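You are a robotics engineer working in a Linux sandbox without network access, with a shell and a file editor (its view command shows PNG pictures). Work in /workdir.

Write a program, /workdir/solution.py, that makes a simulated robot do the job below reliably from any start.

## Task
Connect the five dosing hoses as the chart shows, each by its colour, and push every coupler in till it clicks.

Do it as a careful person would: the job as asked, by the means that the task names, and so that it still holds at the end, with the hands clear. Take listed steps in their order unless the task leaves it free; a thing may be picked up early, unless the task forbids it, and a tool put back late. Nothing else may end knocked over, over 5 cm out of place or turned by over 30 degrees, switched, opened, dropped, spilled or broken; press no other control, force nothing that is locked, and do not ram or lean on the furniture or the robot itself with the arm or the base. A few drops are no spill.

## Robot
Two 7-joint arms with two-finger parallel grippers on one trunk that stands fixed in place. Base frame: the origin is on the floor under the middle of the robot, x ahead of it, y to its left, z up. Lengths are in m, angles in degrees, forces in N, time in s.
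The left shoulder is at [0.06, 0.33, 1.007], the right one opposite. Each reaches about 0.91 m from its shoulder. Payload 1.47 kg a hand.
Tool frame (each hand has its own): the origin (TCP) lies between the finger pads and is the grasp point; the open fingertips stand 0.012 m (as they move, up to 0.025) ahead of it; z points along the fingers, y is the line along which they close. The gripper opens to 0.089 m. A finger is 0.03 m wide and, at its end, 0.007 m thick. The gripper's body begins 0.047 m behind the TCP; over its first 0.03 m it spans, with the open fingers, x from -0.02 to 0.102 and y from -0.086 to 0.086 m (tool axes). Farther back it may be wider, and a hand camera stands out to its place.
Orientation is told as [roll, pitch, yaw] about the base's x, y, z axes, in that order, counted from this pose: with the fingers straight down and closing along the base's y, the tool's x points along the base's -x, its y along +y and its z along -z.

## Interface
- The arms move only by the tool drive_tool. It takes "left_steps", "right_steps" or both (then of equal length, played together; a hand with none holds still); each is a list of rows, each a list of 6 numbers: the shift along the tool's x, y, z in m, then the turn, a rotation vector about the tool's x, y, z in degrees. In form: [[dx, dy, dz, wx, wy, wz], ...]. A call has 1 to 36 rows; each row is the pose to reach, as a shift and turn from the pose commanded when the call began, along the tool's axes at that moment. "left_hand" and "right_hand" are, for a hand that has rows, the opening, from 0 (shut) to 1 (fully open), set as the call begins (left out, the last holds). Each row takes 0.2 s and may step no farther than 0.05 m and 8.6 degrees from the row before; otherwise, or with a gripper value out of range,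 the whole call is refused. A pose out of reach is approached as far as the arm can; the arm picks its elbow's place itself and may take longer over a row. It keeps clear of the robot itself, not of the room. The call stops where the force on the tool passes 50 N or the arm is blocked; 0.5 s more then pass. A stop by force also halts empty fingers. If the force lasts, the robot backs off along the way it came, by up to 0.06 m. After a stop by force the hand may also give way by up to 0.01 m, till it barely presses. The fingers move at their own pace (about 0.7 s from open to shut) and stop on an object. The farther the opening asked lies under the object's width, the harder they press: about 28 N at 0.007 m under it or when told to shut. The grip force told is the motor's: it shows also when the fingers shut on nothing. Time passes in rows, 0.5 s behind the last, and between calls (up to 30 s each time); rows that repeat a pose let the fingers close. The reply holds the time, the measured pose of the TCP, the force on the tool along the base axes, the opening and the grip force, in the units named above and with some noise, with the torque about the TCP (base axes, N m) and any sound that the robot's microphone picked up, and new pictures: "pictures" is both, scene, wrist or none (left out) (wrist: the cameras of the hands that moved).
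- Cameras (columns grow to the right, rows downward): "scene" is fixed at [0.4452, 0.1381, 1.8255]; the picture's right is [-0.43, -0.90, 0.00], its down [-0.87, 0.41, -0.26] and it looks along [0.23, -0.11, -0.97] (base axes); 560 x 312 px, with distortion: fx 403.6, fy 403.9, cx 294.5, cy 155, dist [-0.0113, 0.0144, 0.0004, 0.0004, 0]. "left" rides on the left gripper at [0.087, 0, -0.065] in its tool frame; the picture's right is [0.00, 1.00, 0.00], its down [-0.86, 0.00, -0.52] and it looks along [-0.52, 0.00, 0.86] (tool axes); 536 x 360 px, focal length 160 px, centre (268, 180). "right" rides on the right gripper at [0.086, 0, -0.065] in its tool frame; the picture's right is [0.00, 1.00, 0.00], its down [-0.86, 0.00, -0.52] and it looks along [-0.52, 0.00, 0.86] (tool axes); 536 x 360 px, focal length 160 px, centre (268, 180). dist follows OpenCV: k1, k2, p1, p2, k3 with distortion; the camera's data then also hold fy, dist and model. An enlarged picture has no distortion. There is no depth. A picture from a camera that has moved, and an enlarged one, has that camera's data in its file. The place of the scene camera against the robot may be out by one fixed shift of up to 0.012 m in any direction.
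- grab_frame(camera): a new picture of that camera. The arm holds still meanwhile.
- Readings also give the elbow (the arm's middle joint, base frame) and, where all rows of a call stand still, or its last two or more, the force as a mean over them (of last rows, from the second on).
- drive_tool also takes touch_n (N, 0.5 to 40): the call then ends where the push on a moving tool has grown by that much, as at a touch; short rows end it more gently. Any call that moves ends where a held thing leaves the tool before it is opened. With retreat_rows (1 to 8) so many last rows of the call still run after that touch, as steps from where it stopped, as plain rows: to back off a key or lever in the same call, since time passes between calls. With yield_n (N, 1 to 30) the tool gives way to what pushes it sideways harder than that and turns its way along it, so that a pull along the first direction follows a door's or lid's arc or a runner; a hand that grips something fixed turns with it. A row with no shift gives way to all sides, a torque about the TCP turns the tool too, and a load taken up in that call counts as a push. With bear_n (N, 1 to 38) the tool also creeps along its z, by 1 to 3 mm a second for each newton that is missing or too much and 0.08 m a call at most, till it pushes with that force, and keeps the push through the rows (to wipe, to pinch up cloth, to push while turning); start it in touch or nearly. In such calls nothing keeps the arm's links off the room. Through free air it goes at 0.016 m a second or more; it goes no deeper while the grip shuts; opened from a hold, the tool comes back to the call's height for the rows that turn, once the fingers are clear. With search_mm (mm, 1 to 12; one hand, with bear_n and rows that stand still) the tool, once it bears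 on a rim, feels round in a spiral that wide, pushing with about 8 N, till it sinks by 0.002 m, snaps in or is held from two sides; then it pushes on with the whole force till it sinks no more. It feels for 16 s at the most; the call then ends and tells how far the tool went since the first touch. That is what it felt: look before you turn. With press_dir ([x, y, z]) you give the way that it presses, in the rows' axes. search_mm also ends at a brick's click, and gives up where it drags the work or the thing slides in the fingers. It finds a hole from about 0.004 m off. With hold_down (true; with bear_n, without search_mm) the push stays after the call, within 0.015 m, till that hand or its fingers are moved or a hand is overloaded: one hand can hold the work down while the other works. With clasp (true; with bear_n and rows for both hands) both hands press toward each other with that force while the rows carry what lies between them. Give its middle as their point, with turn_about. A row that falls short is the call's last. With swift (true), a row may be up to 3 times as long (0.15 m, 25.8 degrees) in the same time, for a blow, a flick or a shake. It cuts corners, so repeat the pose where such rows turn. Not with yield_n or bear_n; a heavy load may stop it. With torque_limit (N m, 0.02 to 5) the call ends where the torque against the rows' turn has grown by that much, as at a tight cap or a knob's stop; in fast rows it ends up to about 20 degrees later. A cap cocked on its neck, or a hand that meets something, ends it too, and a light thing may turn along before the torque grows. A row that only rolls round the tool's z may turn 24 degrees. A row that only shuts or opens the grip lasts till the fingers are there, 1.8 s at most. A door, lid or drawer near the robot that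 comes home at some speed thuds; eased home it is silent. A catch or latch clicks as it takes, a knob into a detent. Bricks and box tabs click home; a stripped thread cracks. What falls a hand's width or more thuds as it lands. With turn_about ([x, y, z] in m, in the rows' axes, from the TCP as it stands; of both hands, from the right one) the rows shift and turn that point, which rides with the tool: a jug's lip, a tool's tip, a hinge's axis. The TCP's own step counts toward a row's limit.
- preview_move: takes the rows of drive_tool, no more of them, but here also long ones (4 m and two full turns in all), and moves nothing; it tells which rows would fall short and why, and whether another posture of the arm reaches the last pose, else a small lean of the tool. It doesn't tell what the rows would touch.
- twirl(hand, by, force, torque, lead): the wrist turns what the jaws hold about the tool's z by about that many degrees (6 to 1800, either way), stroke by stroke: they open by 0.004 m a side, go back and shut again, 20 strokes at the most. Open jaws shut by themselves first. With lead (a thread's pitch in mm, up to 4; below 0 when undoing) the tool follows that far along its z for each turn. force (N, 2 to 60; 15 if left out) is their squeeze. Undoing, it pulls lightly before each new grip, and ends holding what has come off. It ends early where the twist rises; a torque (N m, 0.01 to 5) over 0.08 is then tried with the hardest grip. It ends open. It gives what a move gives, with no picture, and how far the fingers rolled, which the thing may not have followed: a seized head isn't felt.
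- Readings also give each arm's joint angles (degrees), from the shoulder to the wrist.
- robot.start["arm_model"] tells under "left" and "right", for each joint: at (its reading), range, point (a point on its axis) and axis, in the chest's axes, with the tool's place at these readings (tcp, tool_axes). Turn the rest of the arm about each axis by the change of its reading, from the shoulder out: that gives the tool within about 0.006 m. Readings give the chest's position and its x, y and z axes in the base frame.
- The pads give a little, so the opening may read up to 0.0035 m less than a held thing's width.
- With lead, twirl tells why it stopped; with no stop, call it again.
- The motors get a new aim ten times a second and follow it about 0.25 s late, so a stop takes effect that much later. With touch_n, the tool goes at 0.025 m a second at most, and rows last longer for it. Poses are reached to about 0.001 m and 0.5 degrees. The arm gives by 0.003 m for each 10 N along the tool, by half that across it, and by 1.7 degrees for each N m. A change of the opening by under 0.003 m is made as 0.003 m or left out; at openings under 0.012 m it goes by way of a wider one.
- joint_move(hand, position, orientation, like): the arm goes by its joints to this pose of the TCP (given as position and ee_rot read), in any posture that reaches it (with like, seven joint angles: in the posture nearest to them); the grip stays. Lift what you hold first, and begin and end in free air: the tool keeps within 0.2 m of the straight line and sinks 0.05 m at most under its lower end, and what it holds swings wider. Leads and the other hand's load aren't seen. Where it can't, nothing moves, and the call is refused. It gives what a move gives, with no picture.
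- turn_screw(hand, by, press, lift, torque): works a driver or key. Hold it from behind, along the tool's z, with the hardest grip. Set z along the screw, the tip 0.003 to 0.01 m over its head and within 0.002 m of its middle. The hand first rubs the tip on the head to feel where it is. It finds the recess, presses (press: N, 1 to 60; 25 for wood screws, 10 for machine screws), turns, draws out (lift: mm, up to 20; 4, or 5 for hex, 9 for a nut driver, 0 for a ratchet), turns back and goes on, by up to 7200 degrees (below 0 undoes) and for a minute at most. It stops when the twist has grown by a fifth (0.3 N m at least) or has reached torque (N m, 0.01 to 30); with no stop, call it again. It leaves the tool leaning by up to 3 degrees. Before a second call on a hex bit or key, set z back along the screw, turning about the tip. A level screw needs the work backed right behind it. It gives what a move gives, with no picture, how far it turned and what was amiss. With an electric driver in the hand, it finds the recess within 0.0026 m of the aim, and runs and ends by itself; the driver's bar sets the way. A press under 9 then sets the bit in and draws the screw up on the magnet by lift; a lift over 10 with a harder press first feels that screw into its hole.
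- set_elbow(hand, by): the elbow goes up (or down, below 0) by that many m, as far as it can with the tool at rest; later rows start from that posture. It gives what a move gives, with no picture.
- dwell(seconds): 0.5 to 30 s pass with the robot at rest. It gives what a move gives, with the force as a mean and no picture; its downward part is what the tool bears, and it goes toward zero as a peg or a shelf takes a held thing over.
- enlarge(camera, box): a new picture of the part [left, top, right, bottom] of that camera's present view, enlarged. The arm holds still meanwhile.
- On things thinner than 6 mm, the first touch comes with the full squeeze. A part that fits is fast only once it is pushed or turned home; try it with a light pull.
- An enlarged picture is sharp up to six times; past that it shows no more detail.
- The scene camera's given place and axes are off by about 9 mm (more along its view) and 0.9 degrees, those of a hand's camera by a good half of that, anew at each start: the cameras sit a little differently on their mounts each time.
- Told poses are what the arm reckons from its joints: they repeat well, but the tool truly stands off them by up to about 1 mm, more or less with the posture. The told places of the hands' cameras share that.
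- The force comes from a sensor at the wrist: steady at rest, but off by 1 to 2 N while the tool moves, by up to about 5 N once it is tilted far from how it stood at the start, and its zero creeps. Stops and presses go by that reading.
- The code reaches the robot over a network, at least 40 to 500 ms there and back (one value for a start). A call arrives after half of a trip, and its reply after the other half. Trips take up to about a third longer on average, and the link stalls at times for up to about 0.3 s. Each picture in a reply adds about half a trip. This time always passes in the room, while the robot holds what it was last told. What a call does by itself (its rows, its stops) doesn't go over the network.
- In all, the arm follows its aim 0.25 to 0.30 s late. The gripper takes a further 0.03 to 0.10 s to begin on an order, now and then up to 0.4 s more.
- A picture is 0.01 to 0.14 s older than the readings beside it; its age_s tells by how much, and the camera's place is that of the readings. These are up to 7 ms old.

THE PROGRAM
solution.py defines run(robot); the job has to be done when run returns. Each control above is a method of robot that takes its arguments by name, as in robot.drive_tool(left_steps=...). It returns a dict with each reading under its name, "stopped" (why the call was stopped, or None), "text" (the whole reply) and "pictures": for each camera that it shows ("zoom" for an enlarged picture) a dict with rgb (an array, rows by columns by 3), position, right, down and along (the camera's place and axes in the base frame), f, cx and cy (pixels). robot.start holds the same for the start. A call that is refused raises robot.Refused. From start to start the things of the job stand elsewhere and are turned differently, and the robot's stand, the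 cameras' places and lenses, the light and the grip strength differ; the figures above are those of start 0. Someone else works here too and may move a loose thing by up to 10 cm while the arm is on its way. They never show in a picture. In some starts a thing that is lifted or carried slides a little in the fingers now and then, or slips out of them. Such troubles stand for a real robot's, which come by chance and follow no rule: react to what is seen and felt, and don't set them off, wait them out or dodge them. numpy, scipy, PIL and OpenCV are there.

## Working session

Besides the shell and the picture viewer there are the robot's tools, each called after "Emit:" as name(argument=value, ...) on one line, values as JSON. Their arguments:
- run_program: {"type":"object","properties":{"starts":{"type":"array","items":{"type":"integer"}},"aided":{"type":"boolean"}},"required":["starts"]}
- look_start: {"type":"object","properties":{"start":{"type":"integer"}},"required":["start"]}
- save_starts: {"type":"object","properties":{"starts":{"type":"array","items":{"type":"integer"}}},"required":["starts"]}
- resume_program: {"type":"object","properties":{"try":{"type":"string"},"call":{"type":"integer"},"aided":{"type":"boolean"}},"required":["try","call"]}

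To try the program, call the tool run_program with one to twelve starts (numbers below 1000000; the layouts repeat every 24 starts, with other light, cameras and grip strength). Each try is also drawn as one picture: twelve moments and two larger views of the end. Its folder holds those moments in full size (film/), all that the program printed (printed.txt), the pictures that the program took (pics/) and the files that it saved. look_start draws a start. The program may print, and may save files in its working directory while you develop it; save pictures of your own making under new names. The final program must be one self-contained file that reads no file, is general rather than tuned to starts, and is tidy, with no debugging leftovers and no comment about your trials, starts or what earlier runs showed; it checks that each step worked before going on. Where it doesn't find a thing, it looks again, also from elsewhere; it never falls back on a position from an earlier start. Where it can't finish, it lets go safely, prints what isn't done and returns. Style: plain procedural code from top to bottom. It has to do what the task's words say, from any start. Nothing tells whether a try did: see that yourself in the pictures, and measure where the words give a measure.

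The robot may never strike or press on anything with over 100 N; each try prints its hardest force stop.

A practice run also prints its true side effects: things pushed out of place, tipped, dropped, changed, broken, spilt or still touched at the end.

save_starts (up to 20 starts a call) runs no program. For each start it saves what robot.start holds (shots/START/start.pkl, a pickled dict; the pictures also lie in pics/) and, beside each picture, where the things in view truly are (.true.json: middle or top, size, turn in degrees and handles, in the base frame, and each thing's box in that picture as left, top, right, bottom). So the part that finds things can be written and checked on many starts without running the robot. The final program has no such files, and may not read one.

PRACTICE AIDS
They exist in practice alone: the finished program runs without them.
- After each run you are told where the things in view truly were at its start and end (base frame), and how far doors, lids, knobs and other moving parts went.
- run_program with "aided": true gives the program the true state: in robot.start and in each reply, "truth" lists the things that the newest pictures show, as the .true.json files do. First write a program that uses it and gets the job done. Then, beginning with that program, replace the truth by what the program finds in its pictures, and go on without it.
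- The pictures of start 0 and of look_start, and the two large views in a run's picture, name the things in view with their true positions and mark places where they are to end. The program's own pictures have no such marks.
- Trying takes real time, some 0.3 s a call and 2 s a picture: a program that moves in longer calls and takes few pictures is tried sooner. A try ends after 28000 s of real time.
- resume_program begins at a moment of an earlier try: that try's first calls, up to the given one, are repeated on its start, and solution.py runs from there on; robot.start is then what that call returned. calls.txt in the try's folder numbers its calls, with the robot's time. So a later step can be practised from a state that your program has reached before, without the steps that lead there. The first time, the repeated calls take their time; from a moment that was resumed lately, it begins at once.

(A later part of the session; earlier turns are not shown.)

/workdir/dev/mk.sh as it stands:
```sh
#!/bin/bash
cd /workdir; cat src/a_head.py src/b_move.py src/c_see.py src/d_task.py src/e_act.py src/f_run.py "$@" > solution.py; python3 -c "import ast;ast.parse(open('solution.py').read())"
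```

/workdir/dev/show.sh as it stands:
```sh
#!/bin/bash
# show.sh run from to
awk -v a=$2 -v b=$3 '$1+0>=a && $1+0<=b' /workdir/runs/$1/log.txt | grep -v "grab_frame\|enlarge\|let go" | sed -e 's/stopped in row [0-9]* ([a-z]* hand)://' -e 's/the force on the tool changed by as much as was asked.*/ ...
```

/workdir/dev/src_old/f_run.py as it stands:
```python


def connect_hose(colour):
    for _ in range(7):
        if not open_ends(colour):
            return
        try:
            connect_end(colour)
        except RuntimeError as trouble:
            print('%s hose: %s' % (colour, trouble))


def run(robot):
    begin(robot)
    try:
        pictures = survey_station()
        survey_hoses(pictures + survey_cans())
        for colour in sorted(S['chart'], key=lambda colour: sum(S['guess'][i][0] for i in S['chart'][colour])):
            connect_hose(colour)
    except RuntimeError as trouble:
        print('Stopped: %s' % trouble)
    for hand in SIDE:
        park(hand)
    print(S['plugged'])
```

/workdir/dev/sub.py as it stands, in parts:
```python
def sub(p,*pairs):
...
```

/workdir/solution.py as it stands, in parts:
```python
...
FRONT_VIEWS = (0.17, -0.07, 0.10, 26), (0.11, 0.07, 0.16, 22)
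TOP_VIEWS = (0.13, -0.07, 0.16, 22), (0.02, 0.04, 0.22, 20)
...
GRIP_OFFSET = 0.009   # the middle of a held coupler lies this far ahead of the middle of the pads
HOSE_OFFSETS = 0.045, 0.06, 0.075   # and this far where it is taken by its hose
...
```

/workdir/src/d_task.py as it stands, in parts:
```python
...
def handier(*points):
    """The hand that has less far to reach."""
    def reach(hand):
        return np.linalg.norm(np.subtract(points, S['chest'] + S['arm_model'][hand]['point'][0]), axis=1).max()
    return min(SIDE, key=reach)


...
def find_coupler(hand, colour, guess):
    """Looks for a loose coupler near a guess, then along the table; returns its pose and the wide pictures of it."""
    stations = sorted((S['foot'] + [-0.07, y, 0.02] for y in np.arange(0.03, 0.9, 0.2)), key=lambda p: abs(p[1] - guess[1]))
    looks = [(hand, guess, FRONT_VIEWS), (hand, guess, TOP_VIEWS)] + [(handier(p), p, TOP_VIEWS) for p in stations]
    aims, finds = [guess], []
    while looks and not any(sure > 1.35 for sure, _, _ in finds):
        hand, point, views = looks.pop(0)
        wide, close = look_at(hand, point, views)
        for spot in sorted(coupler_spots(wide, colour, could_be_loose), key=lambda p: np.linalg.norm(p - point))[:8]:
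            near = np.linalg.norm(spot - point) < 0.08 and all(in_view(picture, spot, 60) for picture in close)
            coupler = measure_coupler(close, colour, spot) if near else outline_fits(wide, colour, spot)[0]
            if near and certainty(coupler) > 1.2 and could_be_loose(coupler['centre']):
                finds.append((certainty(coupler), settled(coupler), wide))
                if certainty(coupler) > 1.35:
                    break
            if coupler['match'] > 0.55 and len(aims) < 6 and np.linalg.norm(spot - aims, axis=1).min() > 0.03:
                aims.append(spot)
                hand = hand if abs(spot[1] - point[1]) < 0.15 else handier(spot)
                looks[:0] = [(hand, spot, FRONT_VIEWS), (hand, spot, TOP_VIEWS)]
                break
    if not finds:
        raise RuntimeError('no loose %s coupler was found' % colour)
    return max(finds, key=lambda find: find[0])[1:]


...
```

```bash
cd /workdir && for s in 4 7 9 14 17 18 8 39 44 6; do echo "== $s"; grep -n "=== END\|grip \|leans\|measure" runs/020_start$s/log.txt | tail -6 | cut -c1-220; done; echo; grep -c "=== END" runs/017*/log.txt runs/020_start2/log.txt
```

```text
== 4
138: 169.9 === END yellow [8, 9] [[0.653, 0.391, 0.748], [0.634, -0.073, 0.75]]
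149: 181.5   measure yellow [ 0.634  -0.0753  0.7479] [-0.04 -1.    0.  ] edges 34 match 0.89 err [-0.  -0.3 -0.1] tilt 90/90
150: 181.5   leans left {10: 0.23, 16: 0.47, 22: 0.73, 28: 1.03}
151: 181.5   leans right {10: 0.16, 16: 0.35, 22: 0.56, 28: 0.77}
152: 181.5   grip left 0.009 cost 2.91 depth 0.002 lean 10 z [ 0.12 -0.18 -0.98]
153: 181.5   grip right 0.009 cost 2.87 depth 0.002 lean 10 z [ 0.12 -0.18 -0.98]
== 7
109: 125.6   leans right {10: 1.1, 16: 0.04, 22: 0.24, 28: 0.44}
110: 125.6   grip right 0.009 cost 1.10 depth 0.006 lean 16 z [ 0.89  0.2  -0.42]
139: 159.5 === END yellow [8, 9] [[0.628, 0.447, 0.751], [0.659, -0.013, 0.751]]
155: 175.6   measure yellow [0.6276 0.4491 0.748 ] [-0.08  1.    0.03] edges 32 match 0.91 err [-0.4  0.1  0. ] tilt 92/90
156: 175.6   leans left {10: 0.02, 16: 0.22, 22: 0.42, 28: 0.62}
157: 175.6   grip left 0.009 cost 2.29 depth 0.002 lean 10 z [ 0.11  0.18 -0.98]
== 9
111: 133.3   grip left 0.009 cost 2.75 depth 0.005 lean 22 z [ 0.84  0.22 -0.5 ]
112: 133.3   grip right 0.009 cost 1.11 depth 0.006 lean 16 z [ 0.89  0.18 -0.42]
142: 188.4 === END yellow [8, 9] [[0.629, 0.542, 0.75], [0.63, 0.079, 0.751]]
157: 203.5   measure yellow [0.6288 0.5427 0.7484] [-0.02  1.    0.02] edges 34 match 0.89 err [-0.2  0.7  0.4] tilt 91/90
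158: 203.5   leans left {10: 0.03, 16: 0.24, 22: 0.44, 28: 0.64}
159: 203.5   grip left 0.009 cost 3.00 depth 0.000 lean 10 z [ 0.25  0.18 -0.95]
== 14
81: 109.2   leans right {10: 1.18, 16: 0.04, 22: 0.24, 28: 0.45}
82: 109.2   grip right 0.009 cost 1.18 depth 0.006 lean 16 z [ 0.89  0.16 -0.42]
111: 146.6 === END yellow [8, 9] [[0.652, 0.336, 0.75], [0.639, -0.126, 0.751]]
125: 159.8   measure yellow [0.6516 0.3379 0.7485] [0.02 1.   0.01] edges 34 match 0.90 err [-0.4  0.9  0.5] tilt 91/90
126: 159.8   leans left {10: 0.01, 16: 0.21, 22: 0.41, 28: 0.61}
127: 159.8   grip left 0.009 cost 3.03 depth 0.000 lean 10 z [ 0.26  0.17 -0.95]
== 17
112: 123.4 === END yellow [8, 9] [[0.66, 0.507, 0.749], [0.658, 0.044, 0.75]]
122: 132.2   measure yellow [0.6574 0.0422 0.7484] [ 0.03 -1.    0.01] edges 34 match 0.89 err [-1.6 -0.8  0.4] tilt 91/90
123: 132.2   leans left {10: 0.09, 16: 0.3, 22: 0.51, 28: 0.74}
124: 132.2   leans right {10: 0.36, 16: 0.44, 22: 0.65, 28: 0.85}
125: 132.2   grip left 0.009 cost 3.29 depth 0.000 lean 10 z [ 0.26 -0.17 -0.95]
126: 132.2   grip right 0.009 cost 3.60 depth 0.000 lean 10 z [ 0.26 -0.17 -0.95]
== 18
82: 121.0   leans right {10: 1.13, 16: 0.04, 22: 0.24, 28: 0.44}
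83: 121.0   grip right 0.009 cost 1.01 depth 0.007 lean 16 z [ 0.89  0.15 -0.42]
122: 180.7 === END yellow [8, 9] [[0.644, 0.473, 0.749], [0.658, 0.009, 0.752]]
137: 199.5   measure yellow [0.6435 0.4729 0.7483] [-0.04  1.    0.02] edges 34 match 0.91 err [-0.5 -0.1  0.3] tilt 91/90
138: 199.5   leans left {10: 0.02, 16: 0.22, 22: 0.42, 28: 0.62}
139: 199.5   grip left 0.009 cost 4.76 depth -0.002 lean 10 z [ 0.37  0.19 -0.91]
== 8
135: 151.1 === END yellow [8, 9] [[0.635, 0.329, 0.749], [0.649, -0.134, 0.75]]
150: 165.3   measure yellow [0.635  0.3312 0.7468] [-0.05  1.    0.02] edges 28 match 0.87 err [-0.   0.2 -1.2] tilt 91/90
151: 165.3   leans left {10: 0.01, 16: 0.21, 22: 0.41, 28: 0.61}
152: 165.3   leans right {10: 0.58, 16: 0.58, 22: 0.76, 28: 0.94}
153: 165.3   grip left 0.009 cost 4.91 depth -0.002 lean 10 z [ 0.37  0.19 -0.91]
154: 165.3   grip right 0.009 cost inf depth -0.002 lean 10 z [ 0.37  0.19 -0.91]
== 39
140: 155.4 === END yellow [8, 9] [[0.642, 0.339, 0.749], [0.646, -0.123, 0.751]]
155: 168.5   measure yellow [0.6418 0.3405 0.7469] [-0.02  1.    0.02] edges 34 match 0.91 err [-0.2 -0.5 -1.1] tilt 91/90
156: 168.5   leans left {10: 0.0, 16: 0.2, 22: 0.41, 28: 0.61}
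157: 168.5   leans right {10: 1.3, 16: 0.63, 22: 0.76, 28: 0.97}
158: 168.5   grip left 0.009 cost 4.87 depth -0.002 lean 10 z [ 0.37  0.18 -0.91]
159: 168.5   grip right 0.009 cost inf depth -0.002 lean 10 z [ 0.37  0.18 -0.91]
== 44
109: 124.2 === END blue [8, 9] [[0.667, 0.258, 0.75], [0.672, -0.266, 0.749]]
123: 136.1   measure blue [0.6671 0.2607 0.7481] [-0.02  1.    0.01] edges 33 match 0.91 err [0.1 0.7 0.1] tilt 91/90
124: 136.1   leans left {10: 0.01, 16: 0.22, 22: 0.42, 28: 0.62}
125: 136.1   leans right {10: 0.27, 16: 0.49, 22: 0.69, 28: 0.88}
126: 136.1   grip left 0.009 cost 4.78 depth -0.002 lean 10 z [ 0.37  0.18 -0.91]
127: 136.1   grip right 0.009 cost inf depth -0.002 lean 10 z [ 0.37  0.18 -0.91]
== 6
153: 165.2   leans right {10: 1.1, 16: 0.03, 22: 0.23, 28: 0.43}
154: 165.2   grip right 0.009 cost 0.41 depth 0.009 lean 16 z [ 0.94  0.05 -0.35]
183: 197.3 === END yellow [8, 9] [[0.636, 0.462, 0.75], [0.659, 0.0, 0.752]]
199: 211.2   measure yellow [0.636  0.4633 0.7474] [-0.05  1.    0.01] edges 33 match 0.91 err [ 1.   0.3 -0.6] tilt 91/90
200: 211.2   leans left {10: 0.01, 16: 0.21, 22: 0.41, 28: 0.61}
201: 211.2   grip left 0.009 cost 3.66 depth 0.000 lean 10 z [ 0.25  0.19 -0.95]

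runs/017_start1/log.txt:12
runs/017_start13/log.txt:16
runs/017_start15/log.txt:19
runs/017_start16/log.txt:16
runs/017_start17/log.txt:24
runs/017_start19/log.txt:11
runs/017_start20/log.txt:11
runs/017_start22/log.txt:14
runs/017_start23/log.txt:12
runs/017_start3/log.txt:13
runs/017_start4/log.txt:0
runs/017_start8/log.txt:20
runs/020_start2/log.txt:10
```

```bash
cd /workdir && diff dev/src_017/f_run.py src/f_run.py | head -150; dev/show.sh 020_start10 50 160
```

```text
21,23c21,40
< def best_grip(coupler, pictures, colour, lean_costs):
<     grips = [plan_grip(hand, coupler, pictures, colour, leans) for hand, leans in lean_costs.items() if leans]
<     return min(grips, key=lambda grip: grip['cost'], default=dict(cost=np.inf))
---
> def best_grip(coupler, pictures, colour, lean_costs, offsets=(GRIP_OFFSET,)):
>     grips = [plan_grip(hand, coupler, pictures, colour, leans, offset)
>              for hand, leans in lean_costs.items() if leans for offset in offsets]
>     return min(grips, key=lambda grip: grip['cost'] + 30 * grip.get('offset', 0), default=dict(cost=np.inf))
> 
> 
> def choose_grip(colour, index, coupler, pictures, drawing):
>     """A grip, and whether it serves to plug the coupler in. Each try at the same place is made in another way."""
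>     tries_here = sum(np.linalg.norm(place - coupler['centre']) < 0.006 for place in S['found']) % 3
>     S['found'].append(coupler['centre'])
>     if tries_here == 0 and not drawing:
>         grip = best_grip(coupler, pictures, colour, {hand: plugging_leans(hand, coupler, S['sockets'][index]) for hand in SIDE})
>         if grip['cost'] < 6 and grip['depth'] > 0.0025:
>             return grip, True
>     any_lean = dict.fromkeys(SIDE, {lean: abs(lean) / 30 for lean in range(-30, 41, 10)})
>     for offsets in [(GRIP_OFFSET,), HOSE_OFFSETS][tries_here == 2:]:
>         grip = best_grip(coupler, pictures, colour, any_lean, offsets)
>         if grip['cost'] < 9:
>             return grip, False
>     raise RuntimeError('the fingers have no room at the %s coupler' % colour)
26c43
< def bring_end(colour, index, coupler, pictures, drawing):
---
> def bring_end(colour, index, coupler, pictures, grip, direct, drawing):
28,35d44
<     tries_here = sum(np.linalg.norm(place - coupler['centre']) < 0.006 for place, _ in S['tried'])
<     grip = best_grip(coupler, pictures, colour, {hand: plugging_leans(hand, coupler, S['sockets'][index]) for hand in SIDE})
<     direct = grip['cost'] < 6 and grip['depth'] > 0.0025 and not drawing and tries_here % 2 == 0
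<     if not direct:
<         grip = best_grip(coupler, pictures, colour, dict.fromkeys(SIDE, {lean: abs(lean) / 30 for lean in range(-30, 41, 10)}))
<     if grip['cost'] > 9:
<         S['stuck'] = index
<         raise RuntimeError('the fingers have no room at the %s coupler' % colour)
40c49,50
<         check_hold(hand, colour)
---
>         if grip['offset'] == GRIP_OFFSET:
>             check_hold(hand, colour)
44c54
<             S['guess'][index] = put_down(hand, colour, pictures, 0.15 if drawing else 0.02)
---
>             put_down(hand, colour, index, pictures, 0.15 if drawing else 0.02)
48,49c58,59
<             if set_gap(hand, 0) > 0.004:
<                 S['guess'][index] = put_down(hand, colour, pictures, 0.08)
---
>             if set_gap(hand, 0) > 0.0015:
>                 put_down(hand, colour, index, pictures, 0.08)
55a66,78
> def next_end(colour):
>     """The socket whose coupler is to be taken, and whether that is to draw the other one out of a tight place.
> 
>     For that a coupler is pulled out again, though not from a can, which might tip."""
>     stuck, free = S['stuck'], open_sockets(colour)
>     other = sum(S['chart'][colour]) - stuck if stuck in free else None
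>     if other in S['plugged'] and other >= len(CAN_HUES):
>         strike_off(other)
>     if other is not None and other not in S['plugged']:
>         return other, True
>     return (free[0] if len(free) == 1 else first_socket(colour)), False
> 
> 
58,61c81
<     pair, free = S['chart'][colour], open_sockets(colour)
<     drawing = len(free) == 2 and S['stuck'] in free
<     index = free[0] if len(free) == 1 else sum(pair) - S['stuck'] if drawing else first_socket(colour)
<     S['stuck'] = None
---
>     pair, (index, drawing) = S['chart'][colour], next_end(colour)
63a84
>     S['stuck'] = index
65,66c86,87
<     if len(free) == 2 and np.linalg.norm(coupler['centre'] - S['guess'][index]) > 0.12 and abs(coupler['axis'][1]) > 0.5:
<         index = pair[int(coupler['axis'][1] < 0)]
---
>     if len(open_sockets(colour)) == 2 and np.linalg.norm(coupler['centre'] - S['guess'][index]) > 0.12 and abs(coupler['axis'][1]) > 0.5:
>         S['stuck'] = index = pair[int(coupler['axis'][1] < 0)]
69c90,92
<     bring_end(colour, index, coupler, pictures, drawing)
---
>     grip, direct = choose_grip(colour, index, coupler, pictures, drawing)
>     S['stuck'] = None
>     bring_end(colour, index, coupler, pictures, grip, direct, drawing)
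78c101
<     for _ in range(7):
---
>     for _ in range(9):
98c121
<              length={}, tried=[], stuck=None, chart=None, mount={hand: np.zeros(6) for hand in SIDE})
---
>              length={}, tried=[], found=[], stuck=None, chart=None, mount={hand: np.zeros(6) for hand in SIDE})
107c130
<         for _ in range(2):
---
>         for _ in range(3):
 52.6 #35 joint r [0.6378, -0.3808, 0.8174] [ 0 31 -2 100 -12 50 -80] dq 0 F [0.0, -0.1, 0.0] gap 0.0228 
 55.0 refit moved [-0. -0.8 -0.5] turned 0.2 edges 32 match 0.88 err [ 0.2 0.1 -0. ] tilt 90/90
 55.0 #37 drive r [0.6372, -0.3871, 0.7898] [ -1 34 -2 100 -12 47 -80] F [0.0, 0.1, 0.0] gap 0.0228 
 56.4 #38 drive r {'touch_n': 3} [0.637, -0.3905, 0.7678] [ -1 36 -2 101 -13 44 -80] F [-0.4, 0.0, 0.8] gap 0.0228 TOUCH
 58.9 #39 drive r {'right_hand': 0.0} [0.6371, -0.3905, 0.7679] [ -1 36 -2 101 -13 44 -80] F [0.2, -0.1, 0.4] gap 0.0182 
 60.1 #40 drive r {'touch_n': 20} [0.6369, -0.3903, 0.798] [ -1 33 -2 100 -12 48 -80] F [0.0, 0.0, -0.2] gap 0.0182 
 62.3 held [-0.0097 0.0002 0.0217] lean 9.8 moved [-0.9 0.2 0.5] short 0.0073 edges 27 match 0.84 err [ 0.1 -0.6 0.3] tilt 90/90
 62.3 #42 joint r [0.6291, -0.3717, 0.8336] [ -7 19 1 130 -18 2 -53] dq 0 F [-0.1, -0.3, 0.1] gap 0.0182 
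 64.9 #43 joint r [0.6218, -0.3512, 0.8679] [-15 24 3 142 -24 -44 -26] dq 0 F [-0.5, 0.2, 0.0] gap 0.0182 
 66.8 #44 joint r [0.6604, -0.3503, 0.8605] [ 59 94 -66 131 22 -69 65] dq 75 F [-0.5, -0.1, 0.1] gap 0.0182 
 70.2 socket 9 [ 0.7306 -0.4145 0.8103] [-0.6 0. -0.5]
 70.2 held [-0.0091 -0.0001 0.022 ] lean 9.8 moved [ 0.7 -0.4 0.3] short 0.0067 edges 29 match 0.79 err [ 0.6 0. -0.6] tilt 13/12
 70.2 #47 drive r [0.7056, -0.4128, 0.8597] [ 43 88 -70 119 4 -70 74] F [-0.5, 0.2, 0.1] gap 0.0182 
 72.8 #48 drive r {'touch_n': 2.5} [0.7109, -0.4131, 0.8479] [ 42 89 -68 117 6 -70 74] F [-0.9, 0.0, 0.4] gap 0.0182 TOUCH
 75.4 nose [ 0.5 -0.1 -2. ] tilt 0.3
 75.4 #49 drive r {'touch_n': 7} [0.7102, -0.4135, 0.8453] [ 42 89 -68 117 6 -70 73] F [-0.7, -0.3, 0.9] gap 0.0182 TOUCH
 77.1 push 7 False [-0.2 -0.4 -4.6] [0.06, 0.2, -0.07]
 77.1 hole [-0.2 -0.4 -4.6]
 77.1 #50 drive r {'touch_n': 25} [0.7107, -0.4133, 0.834] [ 41 91 -66 115 11 -70 70] F [-3.1, 1.3, 2.7] gap 0.0182 TOUCH
 82.0 push 25 True [ 1.8 -0.5 -15.1] [0.05, 0.18, -0.07]
 82.0 #51 drive r {'touch_n': 4.0} [0.7108, -0.4133, 0.8341] [ 41 91 -66 115 11 -70 70] F [-1.2, 0.3, -1.0] gap 0.0182 TOUCH
 83.6 holds 0.1 True
 83.6 #52 drive r {'right_hand': 0.34} [0.7108, -0.4133, 0.8341] [ 41 91 -66 115 11 -70 70] F [-0.6, 0.1, 0.6] gap 0.03 
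 84.8 #53 drive r [0.6713, -0.4104, 0.8442] [ 44 88 -65 125 11 -76 70] F [-0.3, 0.1, 0.6] gap 0.03 
 86.2 === END green [9] [[0.686, -0.226, 0.761], [0.636, -0.402, 0.749]]
 86.2 #54 joint r [0.5931, -0.3531, 0.852] [ 33 22 -31 148 7 -35 34] dq 1 F [-0.3, 0.2, 0.2] gap 0.03 
 88.3 #55 joint r [0.515, -0.2954, 0.861] [ 10 -3 -6 152 -4 5 3] dq 6 F [0.5, 0.3, 0.1] gap 0.03 
 89.9 #58 joint r [0.5749, -0.1569, 0.9207] [ 18 4 1 128 0 25 0] dq 1 F [0.0, 0.0, 0.3] gap 0.03 
 92.2 spots green 0 []
 92.2 #61 joint r [0.5553, -0.2958, 0.9201] [ 10 -4 -6 138 0 24 0] dq 5 F [-0.2, -0.1, 0.3] gap 0.03 
 94.4 #64 joint r [0.6604, -0.1869, 0.9805] [ 14 14 -1 104 0 42 0] dq 0 F [-0.2, 0.3, 0.5] gap 0.03 
 97.0 spots green 1 [[0.772, -0.447, 0.836]]
 97.0 #67 joint r [0.5318, -0.254, 0.9204] [ 12 -7 -3 141 -1 24 0] dq 2 F [-0.3, 0.0, 0.4] gap 0.03 
 99.7 #70 joint r [0.6413, -0.146, 0.9804] [ 16 13 2 106 0 42 0] dq 1 F [-0.2, 0.0, 0.4] gap 0.03 
 102.3 spots green 0 []
 102.3 #73 joint r [0.5296, -0.4564, 0.9206] [-13 -6 -2 140 0 23 -1] dq 2 F [-0.2, -0.4, 0.1] gap 0.03 
 104.0 #76 joint r [0.6415, -0.3448, 0.9807] [ -6 8 4 113 -1 40 1] dq 4 F [-0.2, -0.2, 0.2] gap 0.03 
 105.8 spots green 2 [[0.859, -0.367, 0.67], [0.842, -0.375, 0.693]]
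 105.8 #79 joint r [0.3803, -0.5198, 1.0604] [-30 -33 -1 136 0 62 0] dq 0 F [-0.1, 0.1, 0.4] gap 0.03 
 108.7 #80 joint l [0.5311, -0.0558, 0.9195] [ 38 16 1 113 -1 30 1] dq 1 F [-0.1, 0.4, 0.2] gap 0.0889 
 110.9 #83 joint l [0.6411, 0.0543, 0.9801] [25 19 0 97 -1 44 0] dq 0 F [-0.2, 0.1, 0.3] gap 0.0889 
 113.0 spots green 0 []
 113.0 #86 joint l [0.5308, 0.1455, 0.9203] [ 22 -2 -1 136 0 24 0] dq 0 F [0.1, 0.3, 0.1] gap 0.0889 
 114.9 #89 joint l [0.6409, 0.2551, 0.9798] [ 6 8 1 112 0 40 0] dq 1 F [0.3, 0.2, -0.2] gap 0.0889 
 116.4 spots green 0 []
 116.4 #92 joint l [0.5308, 0.3452, 0.9201] [ 2 -8 -4 143 -1 23 1] dq 3 F [0.0, -0.1, 0.1] gap 0.0889 
 118.3 #95 joint l [0.6409, 0.4554, 0.9803] [-11 10 -1 109 0 41 0] dq 0 F [0.3, -0.1, 0.0] gap 0.0889 
 120.0 spots green 0 []
 120.0 !!! green hose: no loose green coupler was found
 120.0 === END green [9] [[0.686, -0.226, 0.761], [0.636, -0.402, 0.749]]
 120.0 #98 joint l [0.3801, 0.5196, 1.0598] [-31 -33 0 136 0 62 0] dq 0 F [0.0, 0.1, -0.1] gap 0.0889 
 122.7 #99 joint r [0.5625, -0.4846, 0.9239] [-22 0 5 135 0 20 0] dq 5 F [-0.3, 0.0, 0.4] gap 0.03 
 124.5 #102 joint r [0.6205, -0.3458, 0.984] [-14 3 12 119 -1 37 1] dq 12 F [-0.2, 0.2, 0.6] gap 0.03 
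 126.8 spots green 1 [[0.731, -0.416, 0.83]]
 126.8 measure green [ 0.7309 -0.4148 0.8234] [-0.01 -0. -1. ] edges 29 match 0.60 err [0.9 0.2 0.4] tilt 0/1
 126.8 #105 joint r [0.6021, -0.4839, 0.9835] [-20 3 5 118 -1 37 1] dq 4 F [-0.2, -0.1, 0.3] gap 0.03 
 129.7 #108 joint r [0.6611, -0.3757, 1.0431] [ -6 9 2 100 0 51 0] dq 1 F [0.1, 0.1, 0.2] gap 0.03 
 131.9 spots green 0 []
 131.9 #111 joint r [0.531, -0.4544, 0.9211] [-11 -6 -4 140 -1 24 1] dq 3 F [-0.2, -0.2, 0.2] gap 0.03 
 134.5 #114 joint r [0.6408, -0.3458, 0.98] [ -4 8 3 113 -1 40 0] dq 2 F [-0.2, 0.0, 0.1] gap 0.03 
 136.9 spots green 1 [[0.732, -0.415, 0.83]]
 136.9 #117 joint r [0.5322, -0.2549, 0.921] [ 9 -7 0 141 0 24 0] dq 0 F [-0.1, -0.1, 0.3] gap 0.03 
 139.5 #120 joint r [0.6415, -0.1441, 0.9807] [ 14 13 4 105 -2 42 1] dq 4 F [-0.4, -0.1, 0.1] gap 0.03 
 141.3 spots green 1 [[0.731, -0.416, 0.83]]
 141.3 #123 joint r [0.3799, -0.5201, 1.0604] [-30 -33 -1 136 0 62 0] dq 0 F [0.0, 0.0, 0.2] gap 0.03 
 143.4 #124 joint l [0.5315, -0.0557, 0.9197] [ 38 16 1 113 -1 29 1] dq 1 F [0.2, 0.3, 0.2] gap 0.0889 
 145.6 #127 joint l [0.6413, 0.0548, 0.9808] [25 19 0 97 0 44 0] dq 0 F [-0.1, 0.0, 0.2] gap 0.0889 
 147.8 spots green 0 []
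 147.8 #130 joint l [0.5309, 0.1456, 0.9205] [ 23 -2 -2 136 0 24 0] dq 1 F [0.0, -0.1, 0.2] gap 0.0889 
 149.8 #133 joint l [0.6414, 0.2562, 0.9803] [ 8 8 0 111 0 40 0] dq 0 F [-0.1, 0.1, -0.2] gap 0.0889 
 151.3 spots green 0 []
 151.3 #136 joint l [0.5303, 0.3449, 0.9201] [ 3 -8 -4 143 -2 24 1] dq 4 F [0.1, 0.1, 0.1] gap 0.0889 
 153.1 #139 joint l [0.641, 0.4557, 0.981] [-12 10 0 109 0 41 0] dq 0 F [-0.3, -0.1, -0.6] gap 0.0889 
 154.8 spots green 0 []
 154.8 Traceback (most recent call last):
```

```bash
cd /workdir && cat dev/sub.py && python3 - <<'E'
import sys; sys.path.insert(0,'dev')
from sub import sub
sub('src/f_run.py',("    for offsets in [(GRIP_OFFSET,), HOSE_OFFSETS][tries_here == 2:]:\n","    for offsets in ((GRIP_OFFSET,), HOSE_OFFSETS) if tries_here < 2 else (HOSE_OFFSETS,):\n"))
sub('src/d_task.py',("""    looks = [(hand, guess, FRONT_VIEWS), (hand, guess, TOP_VIEWS)] + [(handier(p), p, TOP_VIEWS) for p in stations]
    aims, finds = [guess], []
    while looks and not any(sure > 1.35 for sure, _, _ in finds):
        hand, point, views = looks.pop(0)
""","""    looks, aims, finds = [(hand, guess, FRONT_VIEWS), (hand, guess, TOP_VIEWS)], [guess], []
    while (looks or stations and not finds) and not any(sure > 1.35 for sure, _, _ in finds):
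        hand, point, views = looks.pop(0) if looks else (handier(stations[0]), stations.pop(0), TOP_VIEWS)
"""))
E
dev/mk.sh dev/hook.py; python3 -m pyflakes solution.py 2>/dev/null | head
```

```text
def sub(p,*pairs):
    s=open(p).read()
    for a,b in pairs:
        if isinstance(a,tuple):
            i=s.index(a[0]); j=s.index(a[1],i) if a[1] else len(s); s=s[:i]+b+s[j:]
        else:
            assert s.count(a)==1,(p,a,s.count(a))
            s=s.replace(a,b)
    open(p,'w').write(s)
```

Emit:
run_program(starts=[10,4,17], aided=true)

```text
start 10: the program ran to its end; ended at 817 s after 556 calls; force stops 0; side effects: none; picture: runs/021_start10/film.png
truly, at the start (base frame, m): blue dosing hose middle [0.604, 0.009, 0.744]; blue coupler middle [0.608, 0.273, 0.748], turned -81.0 degrees; blue coupler middle [0.599, -0.253, 0.748], turned -23.0 degrees; green dosing hose middle [0.647, -0.255, 0.744]; green coupler middle [0.657, -0.108, 0.748], turned -31.0 degrees; green coupler middle [0.636, -0.403, 0.748], turned -16.0 degrees; red dosing hose middle [0.578, -0.21, 0.744]; red coupler middle [0.578, 0.003, 0.748], turned -7.0 degrees; red coupler middle [0.578, -0.423, 0.748], turned -11.0 degrees; yellow dosing hose middle [0.659, 0.197, 0.744]; yellow coupler middle [0.676, 0.43, 0.748], turned 9.0 degrees; yellow coupler middle [0.642, -0.035, 0.748], turned 23.0 degrees; purple dosing hose middle [0.594, 0.247, 0.744]; purple coupler middle [0.61, 0.419, 0.748], turned -23.0 degrees; purple coupler middle [0.578, 0.075, 0.748], turned -22.0 degrees; rinse aid jerrycan middle [0.778, 0.253, 0.823], turned -85.0 degrees
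truly, at the end (base frame, m): blue dosing hose middle [0.737, 0.086, 0.983]; blue coupler middle [0.736, 0.249, 0.909], turned -8.0 degrees; blue coupler middle [0.727, -0.034, 0.823], turned 166.0 degrees; green dosing hose middle [0.735, -0.363, 0.89]; green coupler middle [0.73, -0.328, 0.798], turned 45.0 degrees; green coupler middle [0.73, -0.416, 0.823], turned 178.0 degrees; red dosing hose middle [0.729, -0.092, 0.899]; red coupler middle [0.726, 0.054, 0.823], turned -16.0 degrees; red coupler middle [0.73, -0.222, 0.798], turned 106.0 degrees; yellow dosing hose middle [0.745, 0.247, 0.966]; yellow coupler middle [0.745, 0.391, 0.909], turned 95.0 degrees; yellow coupler middle [0.726, 0.126, 0.823], turned 139.0 degrees; purple dosing hose middle [0.735, -0.196, 0.895]; purple coupler middle [0.727, -0.106, 0.823], turned 45.0 degrees; purple coupler middle [0.73, -0.275, 0.798], turned 175.0 degrees; cutlery polisher stop button middle [0.564, 0.62, 0.77], slid to -0.0 (shut 0.0, open 0.004)
truly, parts that move: cutlery polisher stop button slides from 0 (shut) to 4 (open) mm: -0 at the start, -0 to -0 on the way, -0 at the end
yellow hose: the fingers missed the yellow coupler
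yellow hose: the fingers missed the yellow coupler
yellow hose: the fingers missed the yellow coupler
All five hoses are connected.

start 4: the program ran to its end; ended at 1435 s after 913 calls; force stops 1, the hardest at 57 N; side effects: none; picture: runs/021_start4/film.png
truly, at the start (base frame, m): blue dosing hose middle [0.607, -0.003, 0.744]; blue coupler middle [0.595, 0.26, 0.748], turned -27.0 degrees; blue coupler middle [0.618, -0.266, 0.748], turned -25.0 degrees; green dosing hose middle [0.665, -0.309, 0.744]; green coupler middle [0.655, -0.162, 0.748], turned -23.0 degrees; green coupler middle [0.675, -0.457, 0.748], turned -8.0 degrees; red dosing hose middle [0.585, -0.258, 0.744]; red coupler middle [0.586, -0.045, 0.748], turned 3.0 degrees; red coupler middle [0.584, -0.471, 0.748], turned -1.0 degrees; yellow dosing hose middle [0.644, 0.157, 0.744]; yellow coupler middle [0.653, 0.39, 0.748], turned 11.0 degrees; yellow coupler middle [0.634, -0.075, 0.748], turned 27.0 degrees; purple dosing hose middle [0.574, 0.226, 0.744]; purple coupler middle [0.572, 0.399, 0.748], turned -16.0 degrees; purple coupler middle [0.576, 0.053, 0.748], turned -15.0 degrees; rinse aid jerrycan middle [0.757, 0.209, 0.823], turned -97.0 degrees
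truly, at the end (base frame, m): blue dosing hose middle [0.734, 0.044, 0.98]; blue coupler middle [0.715, 0.214, 0.909], turned -11.0 degrees; blue coupler middle [0.726, -0.085, 0.825], turned 167.0 degrees; green dosing hose middle [0.733, -0.416, 0.891]; green coupler middle [0.73, -0.378, 0.798], turned 84.0 degrees; green coupler middle [0.73, -0.465, 0.823], turned 171.0 degrees; red dosing hose middle [0.733, -0.141, 0.899]; red coupler middle [0.726, 0.004, 0.823], turned -21.0 degrees; red coupler middle [0.73, -0.272, 0.798], turned 118.0 degrees; yellow dosing hose middle [0.711, 0.235, 0.865]; yellow coupler middle [0.727, 0.421, 0.754], turned 172.0 degrees; yellow coupler middle [0.726, 0.076, 0.823], turned 10.0 degrees; purple dosing hose middle [0.732, -0.246, 0.896]; purple coupler middle [0.726, -0.156, 0.823], turned 41.0 degrees; purple coupler middle [0.73, -0.325, 0.798], turned -180.0 degrees; cutlery polisher stop button middle [0.564, 0.57, 0.77], slid to -0.0 (shut 0.0, open 0.004)
truly, parts that move: cutlery polisher stop button slides from 0 (shut) to 4 (open) mm: -0 at the start, -0 to -0 on the way, -0 at the end; cutlery polisher lid turns from 0 (shut) to 97 (open) degrees: -0 at the start, -0 to -0 on the way, -0 at the end
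yellow hose: the coupler did not come up with the fingers
yellow hose: the fingers met something beside the yellow coupler
yellow hose: the fingers missed the yellow coupler
yellow hose: the fingers met something beside the yellow coupler
yellow hose: the fingers met something beside the yellow coupler
blue hose: the fingers met something beside the blue coupler
yellow hose: the fingers have no room at the yellow coupler
yellow hose: the yellow coupler is not between the fingers
yellow hose: the fingers have no room at the yellow coupler
yellow hose: the fingers have no room at the yellow coupler
yellow hose: the fingers have no room at the yellow coupler
yellow hose: the fingers have no room at the yellow coupler
yellow hose: the fingers have no room at the yellow coupler
yellow hose: the fingers have no room at the yellow coupler
yellow hose: the fingers have no room at the yellow coupler
yellow hose: the fingers have no room at the yellow coupler
yellow hose: the fingers have no room at the yellow coupler
yellow hose: the fingers have no room at the yellow coupler
yellow hose: the fingers have no room at the yellow coupler
yellow hose: the right arm met something: stopped (right hand): the fo
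yellow hose: the fingers have no room at the yellow coupler
Not fully connected: yellow.

start 17: the program ran to its end; ended at 706 s after 475 calls; force stops 0; side effects: none; picture: runs/021_start17/film.png
truly, at the start (base frame, m): blue dosing hose middle [0.62, 0.054, 0.744]; blue coupler middle [0.649, 0.314, 0.753], turned 3.0 degrees; blue coupler middle [0.617, -0.208, 0.748], turned 178.0 degrees; green dosing hose middle [0.645, -0.221, 0.744]; green coupler middle [0.643, -0.073, 0.748], turned -25.0 degrees; green coupler middle [0.646, -0.369, 0.748], turned -12.0 degrees; red dosing hose middle [0.56, -0.166, 0.744]; red coupler middle [0.562, 0.047, 0.748], turned 3.0 degrees; red coupler middle [0.559, -0.379, 0.748], turned -1.0 degrees; yellow dosing hose middle [0.657, 0.276, 0.744]; yellow coupler middle [0.66, 0.509, 0.748], turned 13.0 degrees; yellow coupler middle [0.659, 0.043, 0.748], turned 59.0 degrees; purple dosing hose middle [0.587, 0.324, 0.744]; purple coupler middle [0.612, 0.495, 0.748], turned -1.0 degrees; purple coupler middle [0.578, 0.152, 0.748], turned 31.0 degrees; rinse aid jerrycan middle [0.744, 0.316, 0.823], turned -94.0 degrees
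truly, at the end (base frame, m): blue dosing hose middle [0.723, 0.148, 0.978]; blue coupler middle [0.703, 0.319, 0.909], turned 2.0 degrees; blue coupler middle [0.726, 0.016, 0.823], turned 131.0 degrees; green dosing hose middle [0.733, -0.317, 0.891]; green coupler middle [0.73, -0.278, 0.798], turned 35.0 degrees; green coupler middle [0.73, -0.366, 0.823], turned -180.0 degrees; red dosing hose middle [0.726, -0.042, 0.899]; red coupler middle [0.726, 0.103, 0.823], turned -15.0 degrees; red coupler middle [0.73, -0.172, 0.798], turned 116.0 degrees; yellow dosing hose middle [0.76, 0.3, 0.964]; yellow coupler middle [0.774, 0.443, 0.909], turned 120.0 degrees; yellow coupler middle [0.726, 0.176, 0.823], turned -179.0 degrees; purple dosing hose middle [0.733, -0.144, 0.895]; purple coupler middle [0.726, -0.056, 0.823], turned 101.0 degrees; purple coupler middle [0.73, -0.225, 0.799], turned 144.0 degrees; cutlery polisher stop button middle [0.564, 0.67, 0.77], slid to -0.0 (shut 0.0, open 0.004)
truly, parts that move: cutlery polisher stop button slides from 0 (shut) to 4 (open) mm: -0 at the start, -0 to -0 on the way, -0 at the end
blue hose: the fingers met something beside the blue coupler
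All five hoses are connected.
```

```bash
cd /workdir; grep -n "=== END\|!!!\|grip \|measure\|put down\|putting" runs/021_start4/log.txt | cut -c1-170 | sed -e 's/  */ /g' | awk -F: '{$1="";print}' | head -130
```

```text
  45.1 === END green [] [[0.655, -0.166, 0.75], [0.674, -0.455, 0.75]]
  54.0 measure green [ 0.6741 -0.4577 0.7478] [ 0.06 -1. 0.01] edges 34 match 0.90 err [-0.9 -0.7 -0.2] tilt 90/90
  54.0 grip right 0.009 cost 2.41 depth 0.002 lean 10 z [ 0.14 -0.16 -0.98]
  54.0 grip left 0.009 cost inf depth 0.000 lean 20 z [-0.1 -0.35 -0.93]
  54.0 grip right 0.009 cost 1.60 depth 0.003 lean 0 z [ 0.26 0.02 -0.97]
  71.8 putting down NoneType  None
  82.8 put down at [ 0.6346 -0.4804 0.7481]
  82.8 === END green [] [[0.655, -0.166, 0.75], [0.635, -0.48, 0.748]]
  88.8 measure green [ 0.6324 -0.4779 0.7477] [ 0.02 -1. 0.01] edges 35 match 0.90 err [-0.6 -0.9 -0.3] tilt 91/90
  88.8 grip right 0.009 cost 1.02 depth 0.005 lean 10 z [ 0. -0.17 -0.98]
  131.6 === END green [9] [[0.682, -0.276, 0.76], [0.632, -0.478, 0.748]]
  147.7 measure green [ 0.7255 -0.2647 0.8051] [-0.09 0.72 -0.69] edges 39 match 0.88 err [-0.5 -0.7 0.1] tilt 46/47
  147.7 grip right 0.009 cost 0.51 depth 0.009 lean 16 z [ 0.06 -0.46 -0.89]
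  191.5 === END yellow [8, 9] [[0.652, 0.39, 0.75], [0.634, -0.073, 0.749]]
  203.9 measure yellow [ 0.6338 -0.075 0.7481] [-0.04 -1. 0. ] edges 35 match 0.89 err [-0.2 -0. 0.1] tilt 90/90
  203.9 grip left 0.009 cost 2.93 depth 0.002 lean 10 z [ 0.12 -0.18 -0.98]
  203.9 grip right 0.009 cost 2.89 depth 0.002 lean 10 z [ 0.12 -0.18 -0.98]
  203.9 grip left 0.009 cost 1.95 depth 0.005 lean 0 z [ 0.13 -0.01 -0.99]
  203.9 grip right 0.009 cost 1.96 depth 0.005 lean 0 z [ 0.13 -0.01 -0.99]
  219.8 #133 drive l {'touch_n'  20} [0.6308, -0.0664, 0.7883] [ 38 52 -3 71 -3 51 125] F [-0.2, 0.5, 0.3] gap 0.0 stopped in row 5 (left hand)  the held thing l
  225.7 !!! yellow hose  the coupler did not come up with the fingers
  225.7 === END yellow [8, 9] [[0.652, 0.39, 0.75], [0.634, -0.075, 0.748]]
  232.0 measure yellow [ 0.6364 -0.0749 0.748 ] [-0.03 -1. -0. ] edges 35 match 0.88 err [-0.6 0.1 -0. ] tilt 90/90
  232.0 grip left 0.009 cost 2.65 depth 0.005 lean 0 z [ 0.13 -0. -0.99]
  232.0 grip right 0.009 cost 2.65 depth 0.005 lean 0 z [ 0.13 -0. -0.99]
  248.7 putting down NoneType  None
  260.4 put down at [ 0.5746 -0.097 0.7481]
  260.4 === END yellow [8, 9] [[0.652, 0.39, 0.75], [0.575, -0.097, 0.748]]
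  266.0 measure yellow [ 0.5734 -0.095 0.7479] [-0.08 -1. -0.01] edges 29 match 0.88 err [-0.6 1. -0.1] tilt 89/90
  266.0 grip left 0.009 cost 2.37 depth 0.005 lean 10 z [-0.01 -0.17 -0.98]
  266.0 grip right 0.009 cost 2.31 depth 0.005 lean 10 z [-0.01 -0.17 -0.98]
  280.9 !!! yellow hose  the fingers met something beside the yellow coupler
  280.9 === END yellow [8, 9] [[0.652, 0.39, 0.75], [0.573, -0.095, 0.748]]
  291.8 measure yellow [ 0.5733 -0.095 0.7479] [-0.08 -1. -0.01] edges 31 match 0.89 err [-0.7 1. -0.1] tilt 89/90
  291.8 grip left 0.009 cost 2.03 depth 0.005 lean 0 z [-0.13 0.01 -0.99]
  291.8 grip right 0.009 cost 2.03 depth 0.005 lean 0 z [-0.13 0.01 -0.99]
  309.3 !!! yellow hose  the fingers missed the yellow coupler
  309.3 === END yellow [8, 9] [[0.652, 0.39, 0.75], [0.573, -0.095, 0.748]]
  314.7 measure yellow [ 0.5728 -0.0952 0.7483] [-0.08 -1. -0.01] edges 33 match 0.89 err [-0.2 -0.2 0.3] tilt 90/90
  314.7 grip left 0.045 cost 3.80 depth 0.008 lean 0 z [-0. 0. -1.]
  314.7 grip left 0.06 cost 3.81 depth 0.008 lean 0 z [-0. 0. -1.]
  314.7 grip left 0.075 cost 3.02 depth 0.008 lean 0 z [-0. 0. -1.]
  314.7 grip right 0.045 cost 3.80 depth 0.008 lean 0 z [-0. 0. -1.]
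  314.7 grip right 0.06 cost 3.81 depth 0.008 lean 0 z [-0. 0. -1.]
  314.7 grip right 0.075 cost 3.02 depth 0.008 lean 0 z [-0. 0. -1.]
  326.7 !!! yellow hose  the fingers met something beside the yellow coupler
  326.7 === END yellow [8, 9] [[0.652, 0.39, 0.75], [0.573, -0.095, 0.748]]
  333.2 measure yellow [ 0.5727 -0.095 0.748 ] [-0.08 -1. -0.01] edges 33 match 0.89 err [-0.3 -0. 0. ] tilt 90/90
  333.2 grip left 0.009 cost 4.18 depth 0.002 lean 22 z [-0.03 -0.37 -0.93]
  333.2 grip right 0.009 cost 3.96 depth 0.002 lean 22 z [-0.03 -0.37 -0.93]
  333.2 grip left 0.009 cost 3.05 depth 0.005 lean -10 z [ 0.01 0.17 -0.98]
  333.2 grip right 0.009 cost 3.07 depth 0.005 lean -10 z [ 0.01 0.17 -0.98]
  349.2 putting down NoneType  None
  359.3 put down at [ 0.5846 -0.1163 0.7481]
  359.3 === END yellow [8, 9] [[0.652, 0.39, 0.75], [0.585, -0.116, 0.748]]
  364.9 measure yellow [ 0.5728 -0.1146 0.7484] [-0.11 -0.99 -0. ] edges 30 match 0.89 err [-0.2 0.4 0.4] tilt 90/90
  364.9 grip left 0.009 cost 2.84 depth 0.005 lean 10 z [-0.02 -0.17 -0.98]
  364.9 grip right 0.009 cost 2.78 depth 0.005 lean 10 z [-0.02 -0.17 -0.98]
  380.2 !!! yellow hose  the fingers met something beside the yellow coupler
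  380.2 === END yellow [8, 9] [[0.652, 0.39, 0.75], [0.573, -0.115, 0.748]]
  389.7 measure yellow [ 0.5728 -0.1147 0.7485] [-0.11 -0.99 -0. ] edges 31 match 0.89 err [-0.2 0.3 0.5] tilt 90/90
  389.7 grip left 0.009 cost 2.05 depth 0.008 lean 0 z [-0. 0. -1.]
  389.7 grip right 0.009 cost 2.05 depth 0.008 lean 0 z [-0. 0. -1.]
  405.5 putting down NoneType  None
  415.6 put down at [ 0.5746 -0.1315 0.7481]
  415.6 === END yellow [8, 9] [[0.652, 0.39, 0.75], [0.575, -0.131, 0.748]]
  421.2 measure yellow [ 0.5743 -0.1337 0.7482] [-0.06 -1. 0.01] edges 32 match 0.90 err [-0.7 0.3 0.2] tilt 91/91
  421.2 grip left 0.009 cost 2.65 depth 0.005 lean 10 z [-0.01 -0.17 -0.98]
  421.2 grip right 0.009 cost 2.59 depth 0.005 lean 10 z [-0.01 -0.17 -0.98]
  438.5 putting down NoneType  None
  449.2 put down at [ 0.5846 -0.1562 0.7481]
  449.2 === END blue [8, 9] [[0.594, 0.257, 0.751], [0.617, -0.265, 0.75]]
  460.9 measure blue [0.5947 0.2592 0.7483] [-0.05 1. 0.02] edges 36 match 0.92 err [-0.3 0.2 0.3] tilt 91/90
  460.9 grip left 0.009 cost 2.00 depth 0.005 lean 10 z [-0.01 0.17 -0.98]
  460.9 grip right 0.009 cost 3.87 depth 0.001 lean 16 z [ 0.11 0.28 -0.95]
  472.5 !!! blue hose  the fingers met something beside the blue coupler
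  472.5 === END blue [8, 9] [[0.595, 0.259, 0.748], [0.617, -0.265, 0.75]]
  486.4 measure blue [0.5946 0.2593 0.7484] [-0.05 1. 0.01] edges 36 match 0.92 err [-0.4 0.3 0.4] tilt 91/90
  486.4 grip left 0.009 cost 1.89 depth 0.005 lean 0 z [-0.13 -0.01 -0.99]
  486.4 grip right 0.009 cost 3.58 depth 0.001 lean 0 z [ 0.38 0.02 -0.92]
  501.2 putting down NoneType  None
  511.6 put down at [0.5946 0.2797 0.7481]
  511.6 === END blue [8, 9] [[0.595, 0.28, 0.748], [0.617, -0.265, 0.75]]
  525.6 measure blue [0.5946 0.2801 0.7483] [-0.04 1. 0.02] edges 34 match 0.92 err [-0.4 0.1 0.3] tilt 91/90
  525.6 grip left 0.009 cost 1.53 depth 0.005 lean 10 z [-0.01 0.17 -0.98]
  525.6 grip right 0.009 cost 3.98 depth 0.001 lean 28 z [-0.02 0.47 -0.88]
  566.8 === END blue [1, 8, 9] [[0.595, 0.28, 0.748], [0.639, -0.16, 0.76]]
  576.2 measure blue [ 0.652 -0.1576 0.7513] [-0.23 -0.93 -0.29] edges 30 match 0.87 err [-1. -0.6 0.3] tilt 73/73
  576.2 grip left 0.009 cost 3.04 depth 0.006 lean 16 z [ 0.35 -0.1 -0.93]
  576.2 grip right 0.009 cost 3.00 depth 0.006 lean 16 z [ 0.35 -0.1 -0.93]
  613.1 === END red [1, 4, 8, 9] [[0.586, -0.048, 0.75], [0.584, -0.469, 0.75]]
  626.1 measure red [ 0.6023 -0.0444 0.748 ] [-0. 1. 0.02] edges 35 match 0.90 err [-0.7 0.6 0. ] tilt 91/90
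  626.1 grip left 0.009 cost 1.08 depth 0.005 lean 10 z [-0. 0.17 -0.98]
  626.1 grip right 0.009 cost 1.10 depth 0.005 lean 10 z [-0. 0.17 -0.98]
  667.1 === END red [1, 3, 4, 8, 9] [[0.602, -0.044, 0.748], [0.639, -0.284, 0.76]]
  677.2 measure red [ 0.628 -0.2967 0.7564] [-0.33 -0.79 -0.52] edges 37 match 0.86 err [-1. -0.7 0.4] tilt 58/59
  677.2 grip left 0.009 cost 2.45 depth 0.008 lean 28 z [ 0.55 -0.31 -0.78]
  677.2 grip right 0.009 cost 0.44 depth 0.009 lean 16 z [ 0.22 0.2 -0.96]
  715.7 === END purple [1, 3, 4, 6, 8, 9] [[0.571, 0.4, 0.747], [0.576, 0.056, 0.751]]
  721.8 measure purple [0.5753 0.0532 0.7479] [ 0.01 -1. -0. ] edges 33 match 0.89 err [-0.7 -0.8 -0.1] tilt 90/90
  721.8 grip right 0.009 cost 0.98 depth 0.005 lean 10 z [ 0. -0.17 -0.98]
  761.1 === END purple [1, 3, 4, 6, 7, 8, 9] [[0.68, -0.093, 0.76], [0.575, 0.053, 0.748]]
  768.5 measure purple [ 0.6627 -0.106 0.762 ] [-0.22 0.63 -0.75] edges 36 match 0.82 err [-0.3 -0. -0. ] tilt 42/42
  768.5 grip left 0.009 cost 1.47 depth 0.009 lean 22 z [ 0.82 0.36 -0.44]
  768.5 grip right 0.009 cost 0.32 depth 0.009 lean 16 z [ 0.87 0.2 -0.45]
  835.0 === END yellow [1, 3, 4, 5, 6, 7, 8, 9] [[0.652, 0.39, 0.75], [0.585, -0.156, 0.748]]
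  851.1 measure yellow [ 0.6741 -0.1573 0.7484] [ 0.1 -0.99 0. ] edges 30 match 0.88 err [-0.9 -0.3 0.4] tilt 90/90
  851.1 grip left 0.009 cost inf
  851.1 grip right 0.009 cost inf
  851.1 grip left 0.009 cost inf
  851.1 grip right 0.009 cost inf
  851.1 grip left 0.045 cost inf
  851.1 grip left 0.06 cost inf
  851.1 grip left 0.075 cost inf
  851.1 grip right 0.045 cost inf
  851.1 grip right 0.06 cost inf
  851.1 grip right 0.075 cost inf
  851.1 !!! yellow hose  the fingers have no room at the yellow coupler
  851.1 === END yellow [1, 3, 4, 5, 6, 7, 8, 9] [[0.652, 0.39, 0.75], [0.674, -0.157, 0.748]]
  873.0 measure yellow [0.6416 0.3073 0.7479] [-0.02 1. 0.02] edges 35 match 0.91 err [-0.4 0.3 -0.1] tilt 91/90
  873.0 grip left 0.009 cost 1.33 depth 0.005 lean -10 z [ 0. -0.17 -0.98]
  873.0 grip right 0.009 cost inf depth -0.002 lean 0 z [ 0.5 0.01 -0.87]
  889.9 putting down NoneType  None
  900.3 put down at [0.6546 0.4167 0.7481]
  900.3 === END yellow [1, 3, 4, 5, 6, 7, 8, 9] [[0.655, 0.417, 0.748], [0.687, -0.048, 0.748]]
  912.6 measure yellow [0.6543 0.4113 0.7488] [-0.04 1. 0.03] edges 32 match 0.89 err [-0.7 0.3 0.8] tilt 92/90
  912.6 grip left 0.009 cost 2.02 depth 0.003 lean 10 z [ 0.12 0.18 -0.98]
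  996.0 !!! yellow hose  the yellow coupler is not between the fingers
  996.0 === END yellow [1, 3, 4, 5, 6, 7, 8, 9] [[0.749, 0.363, 0.748], [0.687, -0.048, 0.748]]
 1007.8 measure yellow [ 0.6492 -0.004 0.7496] [ 0.1 -0.99 0.06] edges 31 match 0.89 err [-0.8 0. 0.6] tilt 93/94
```

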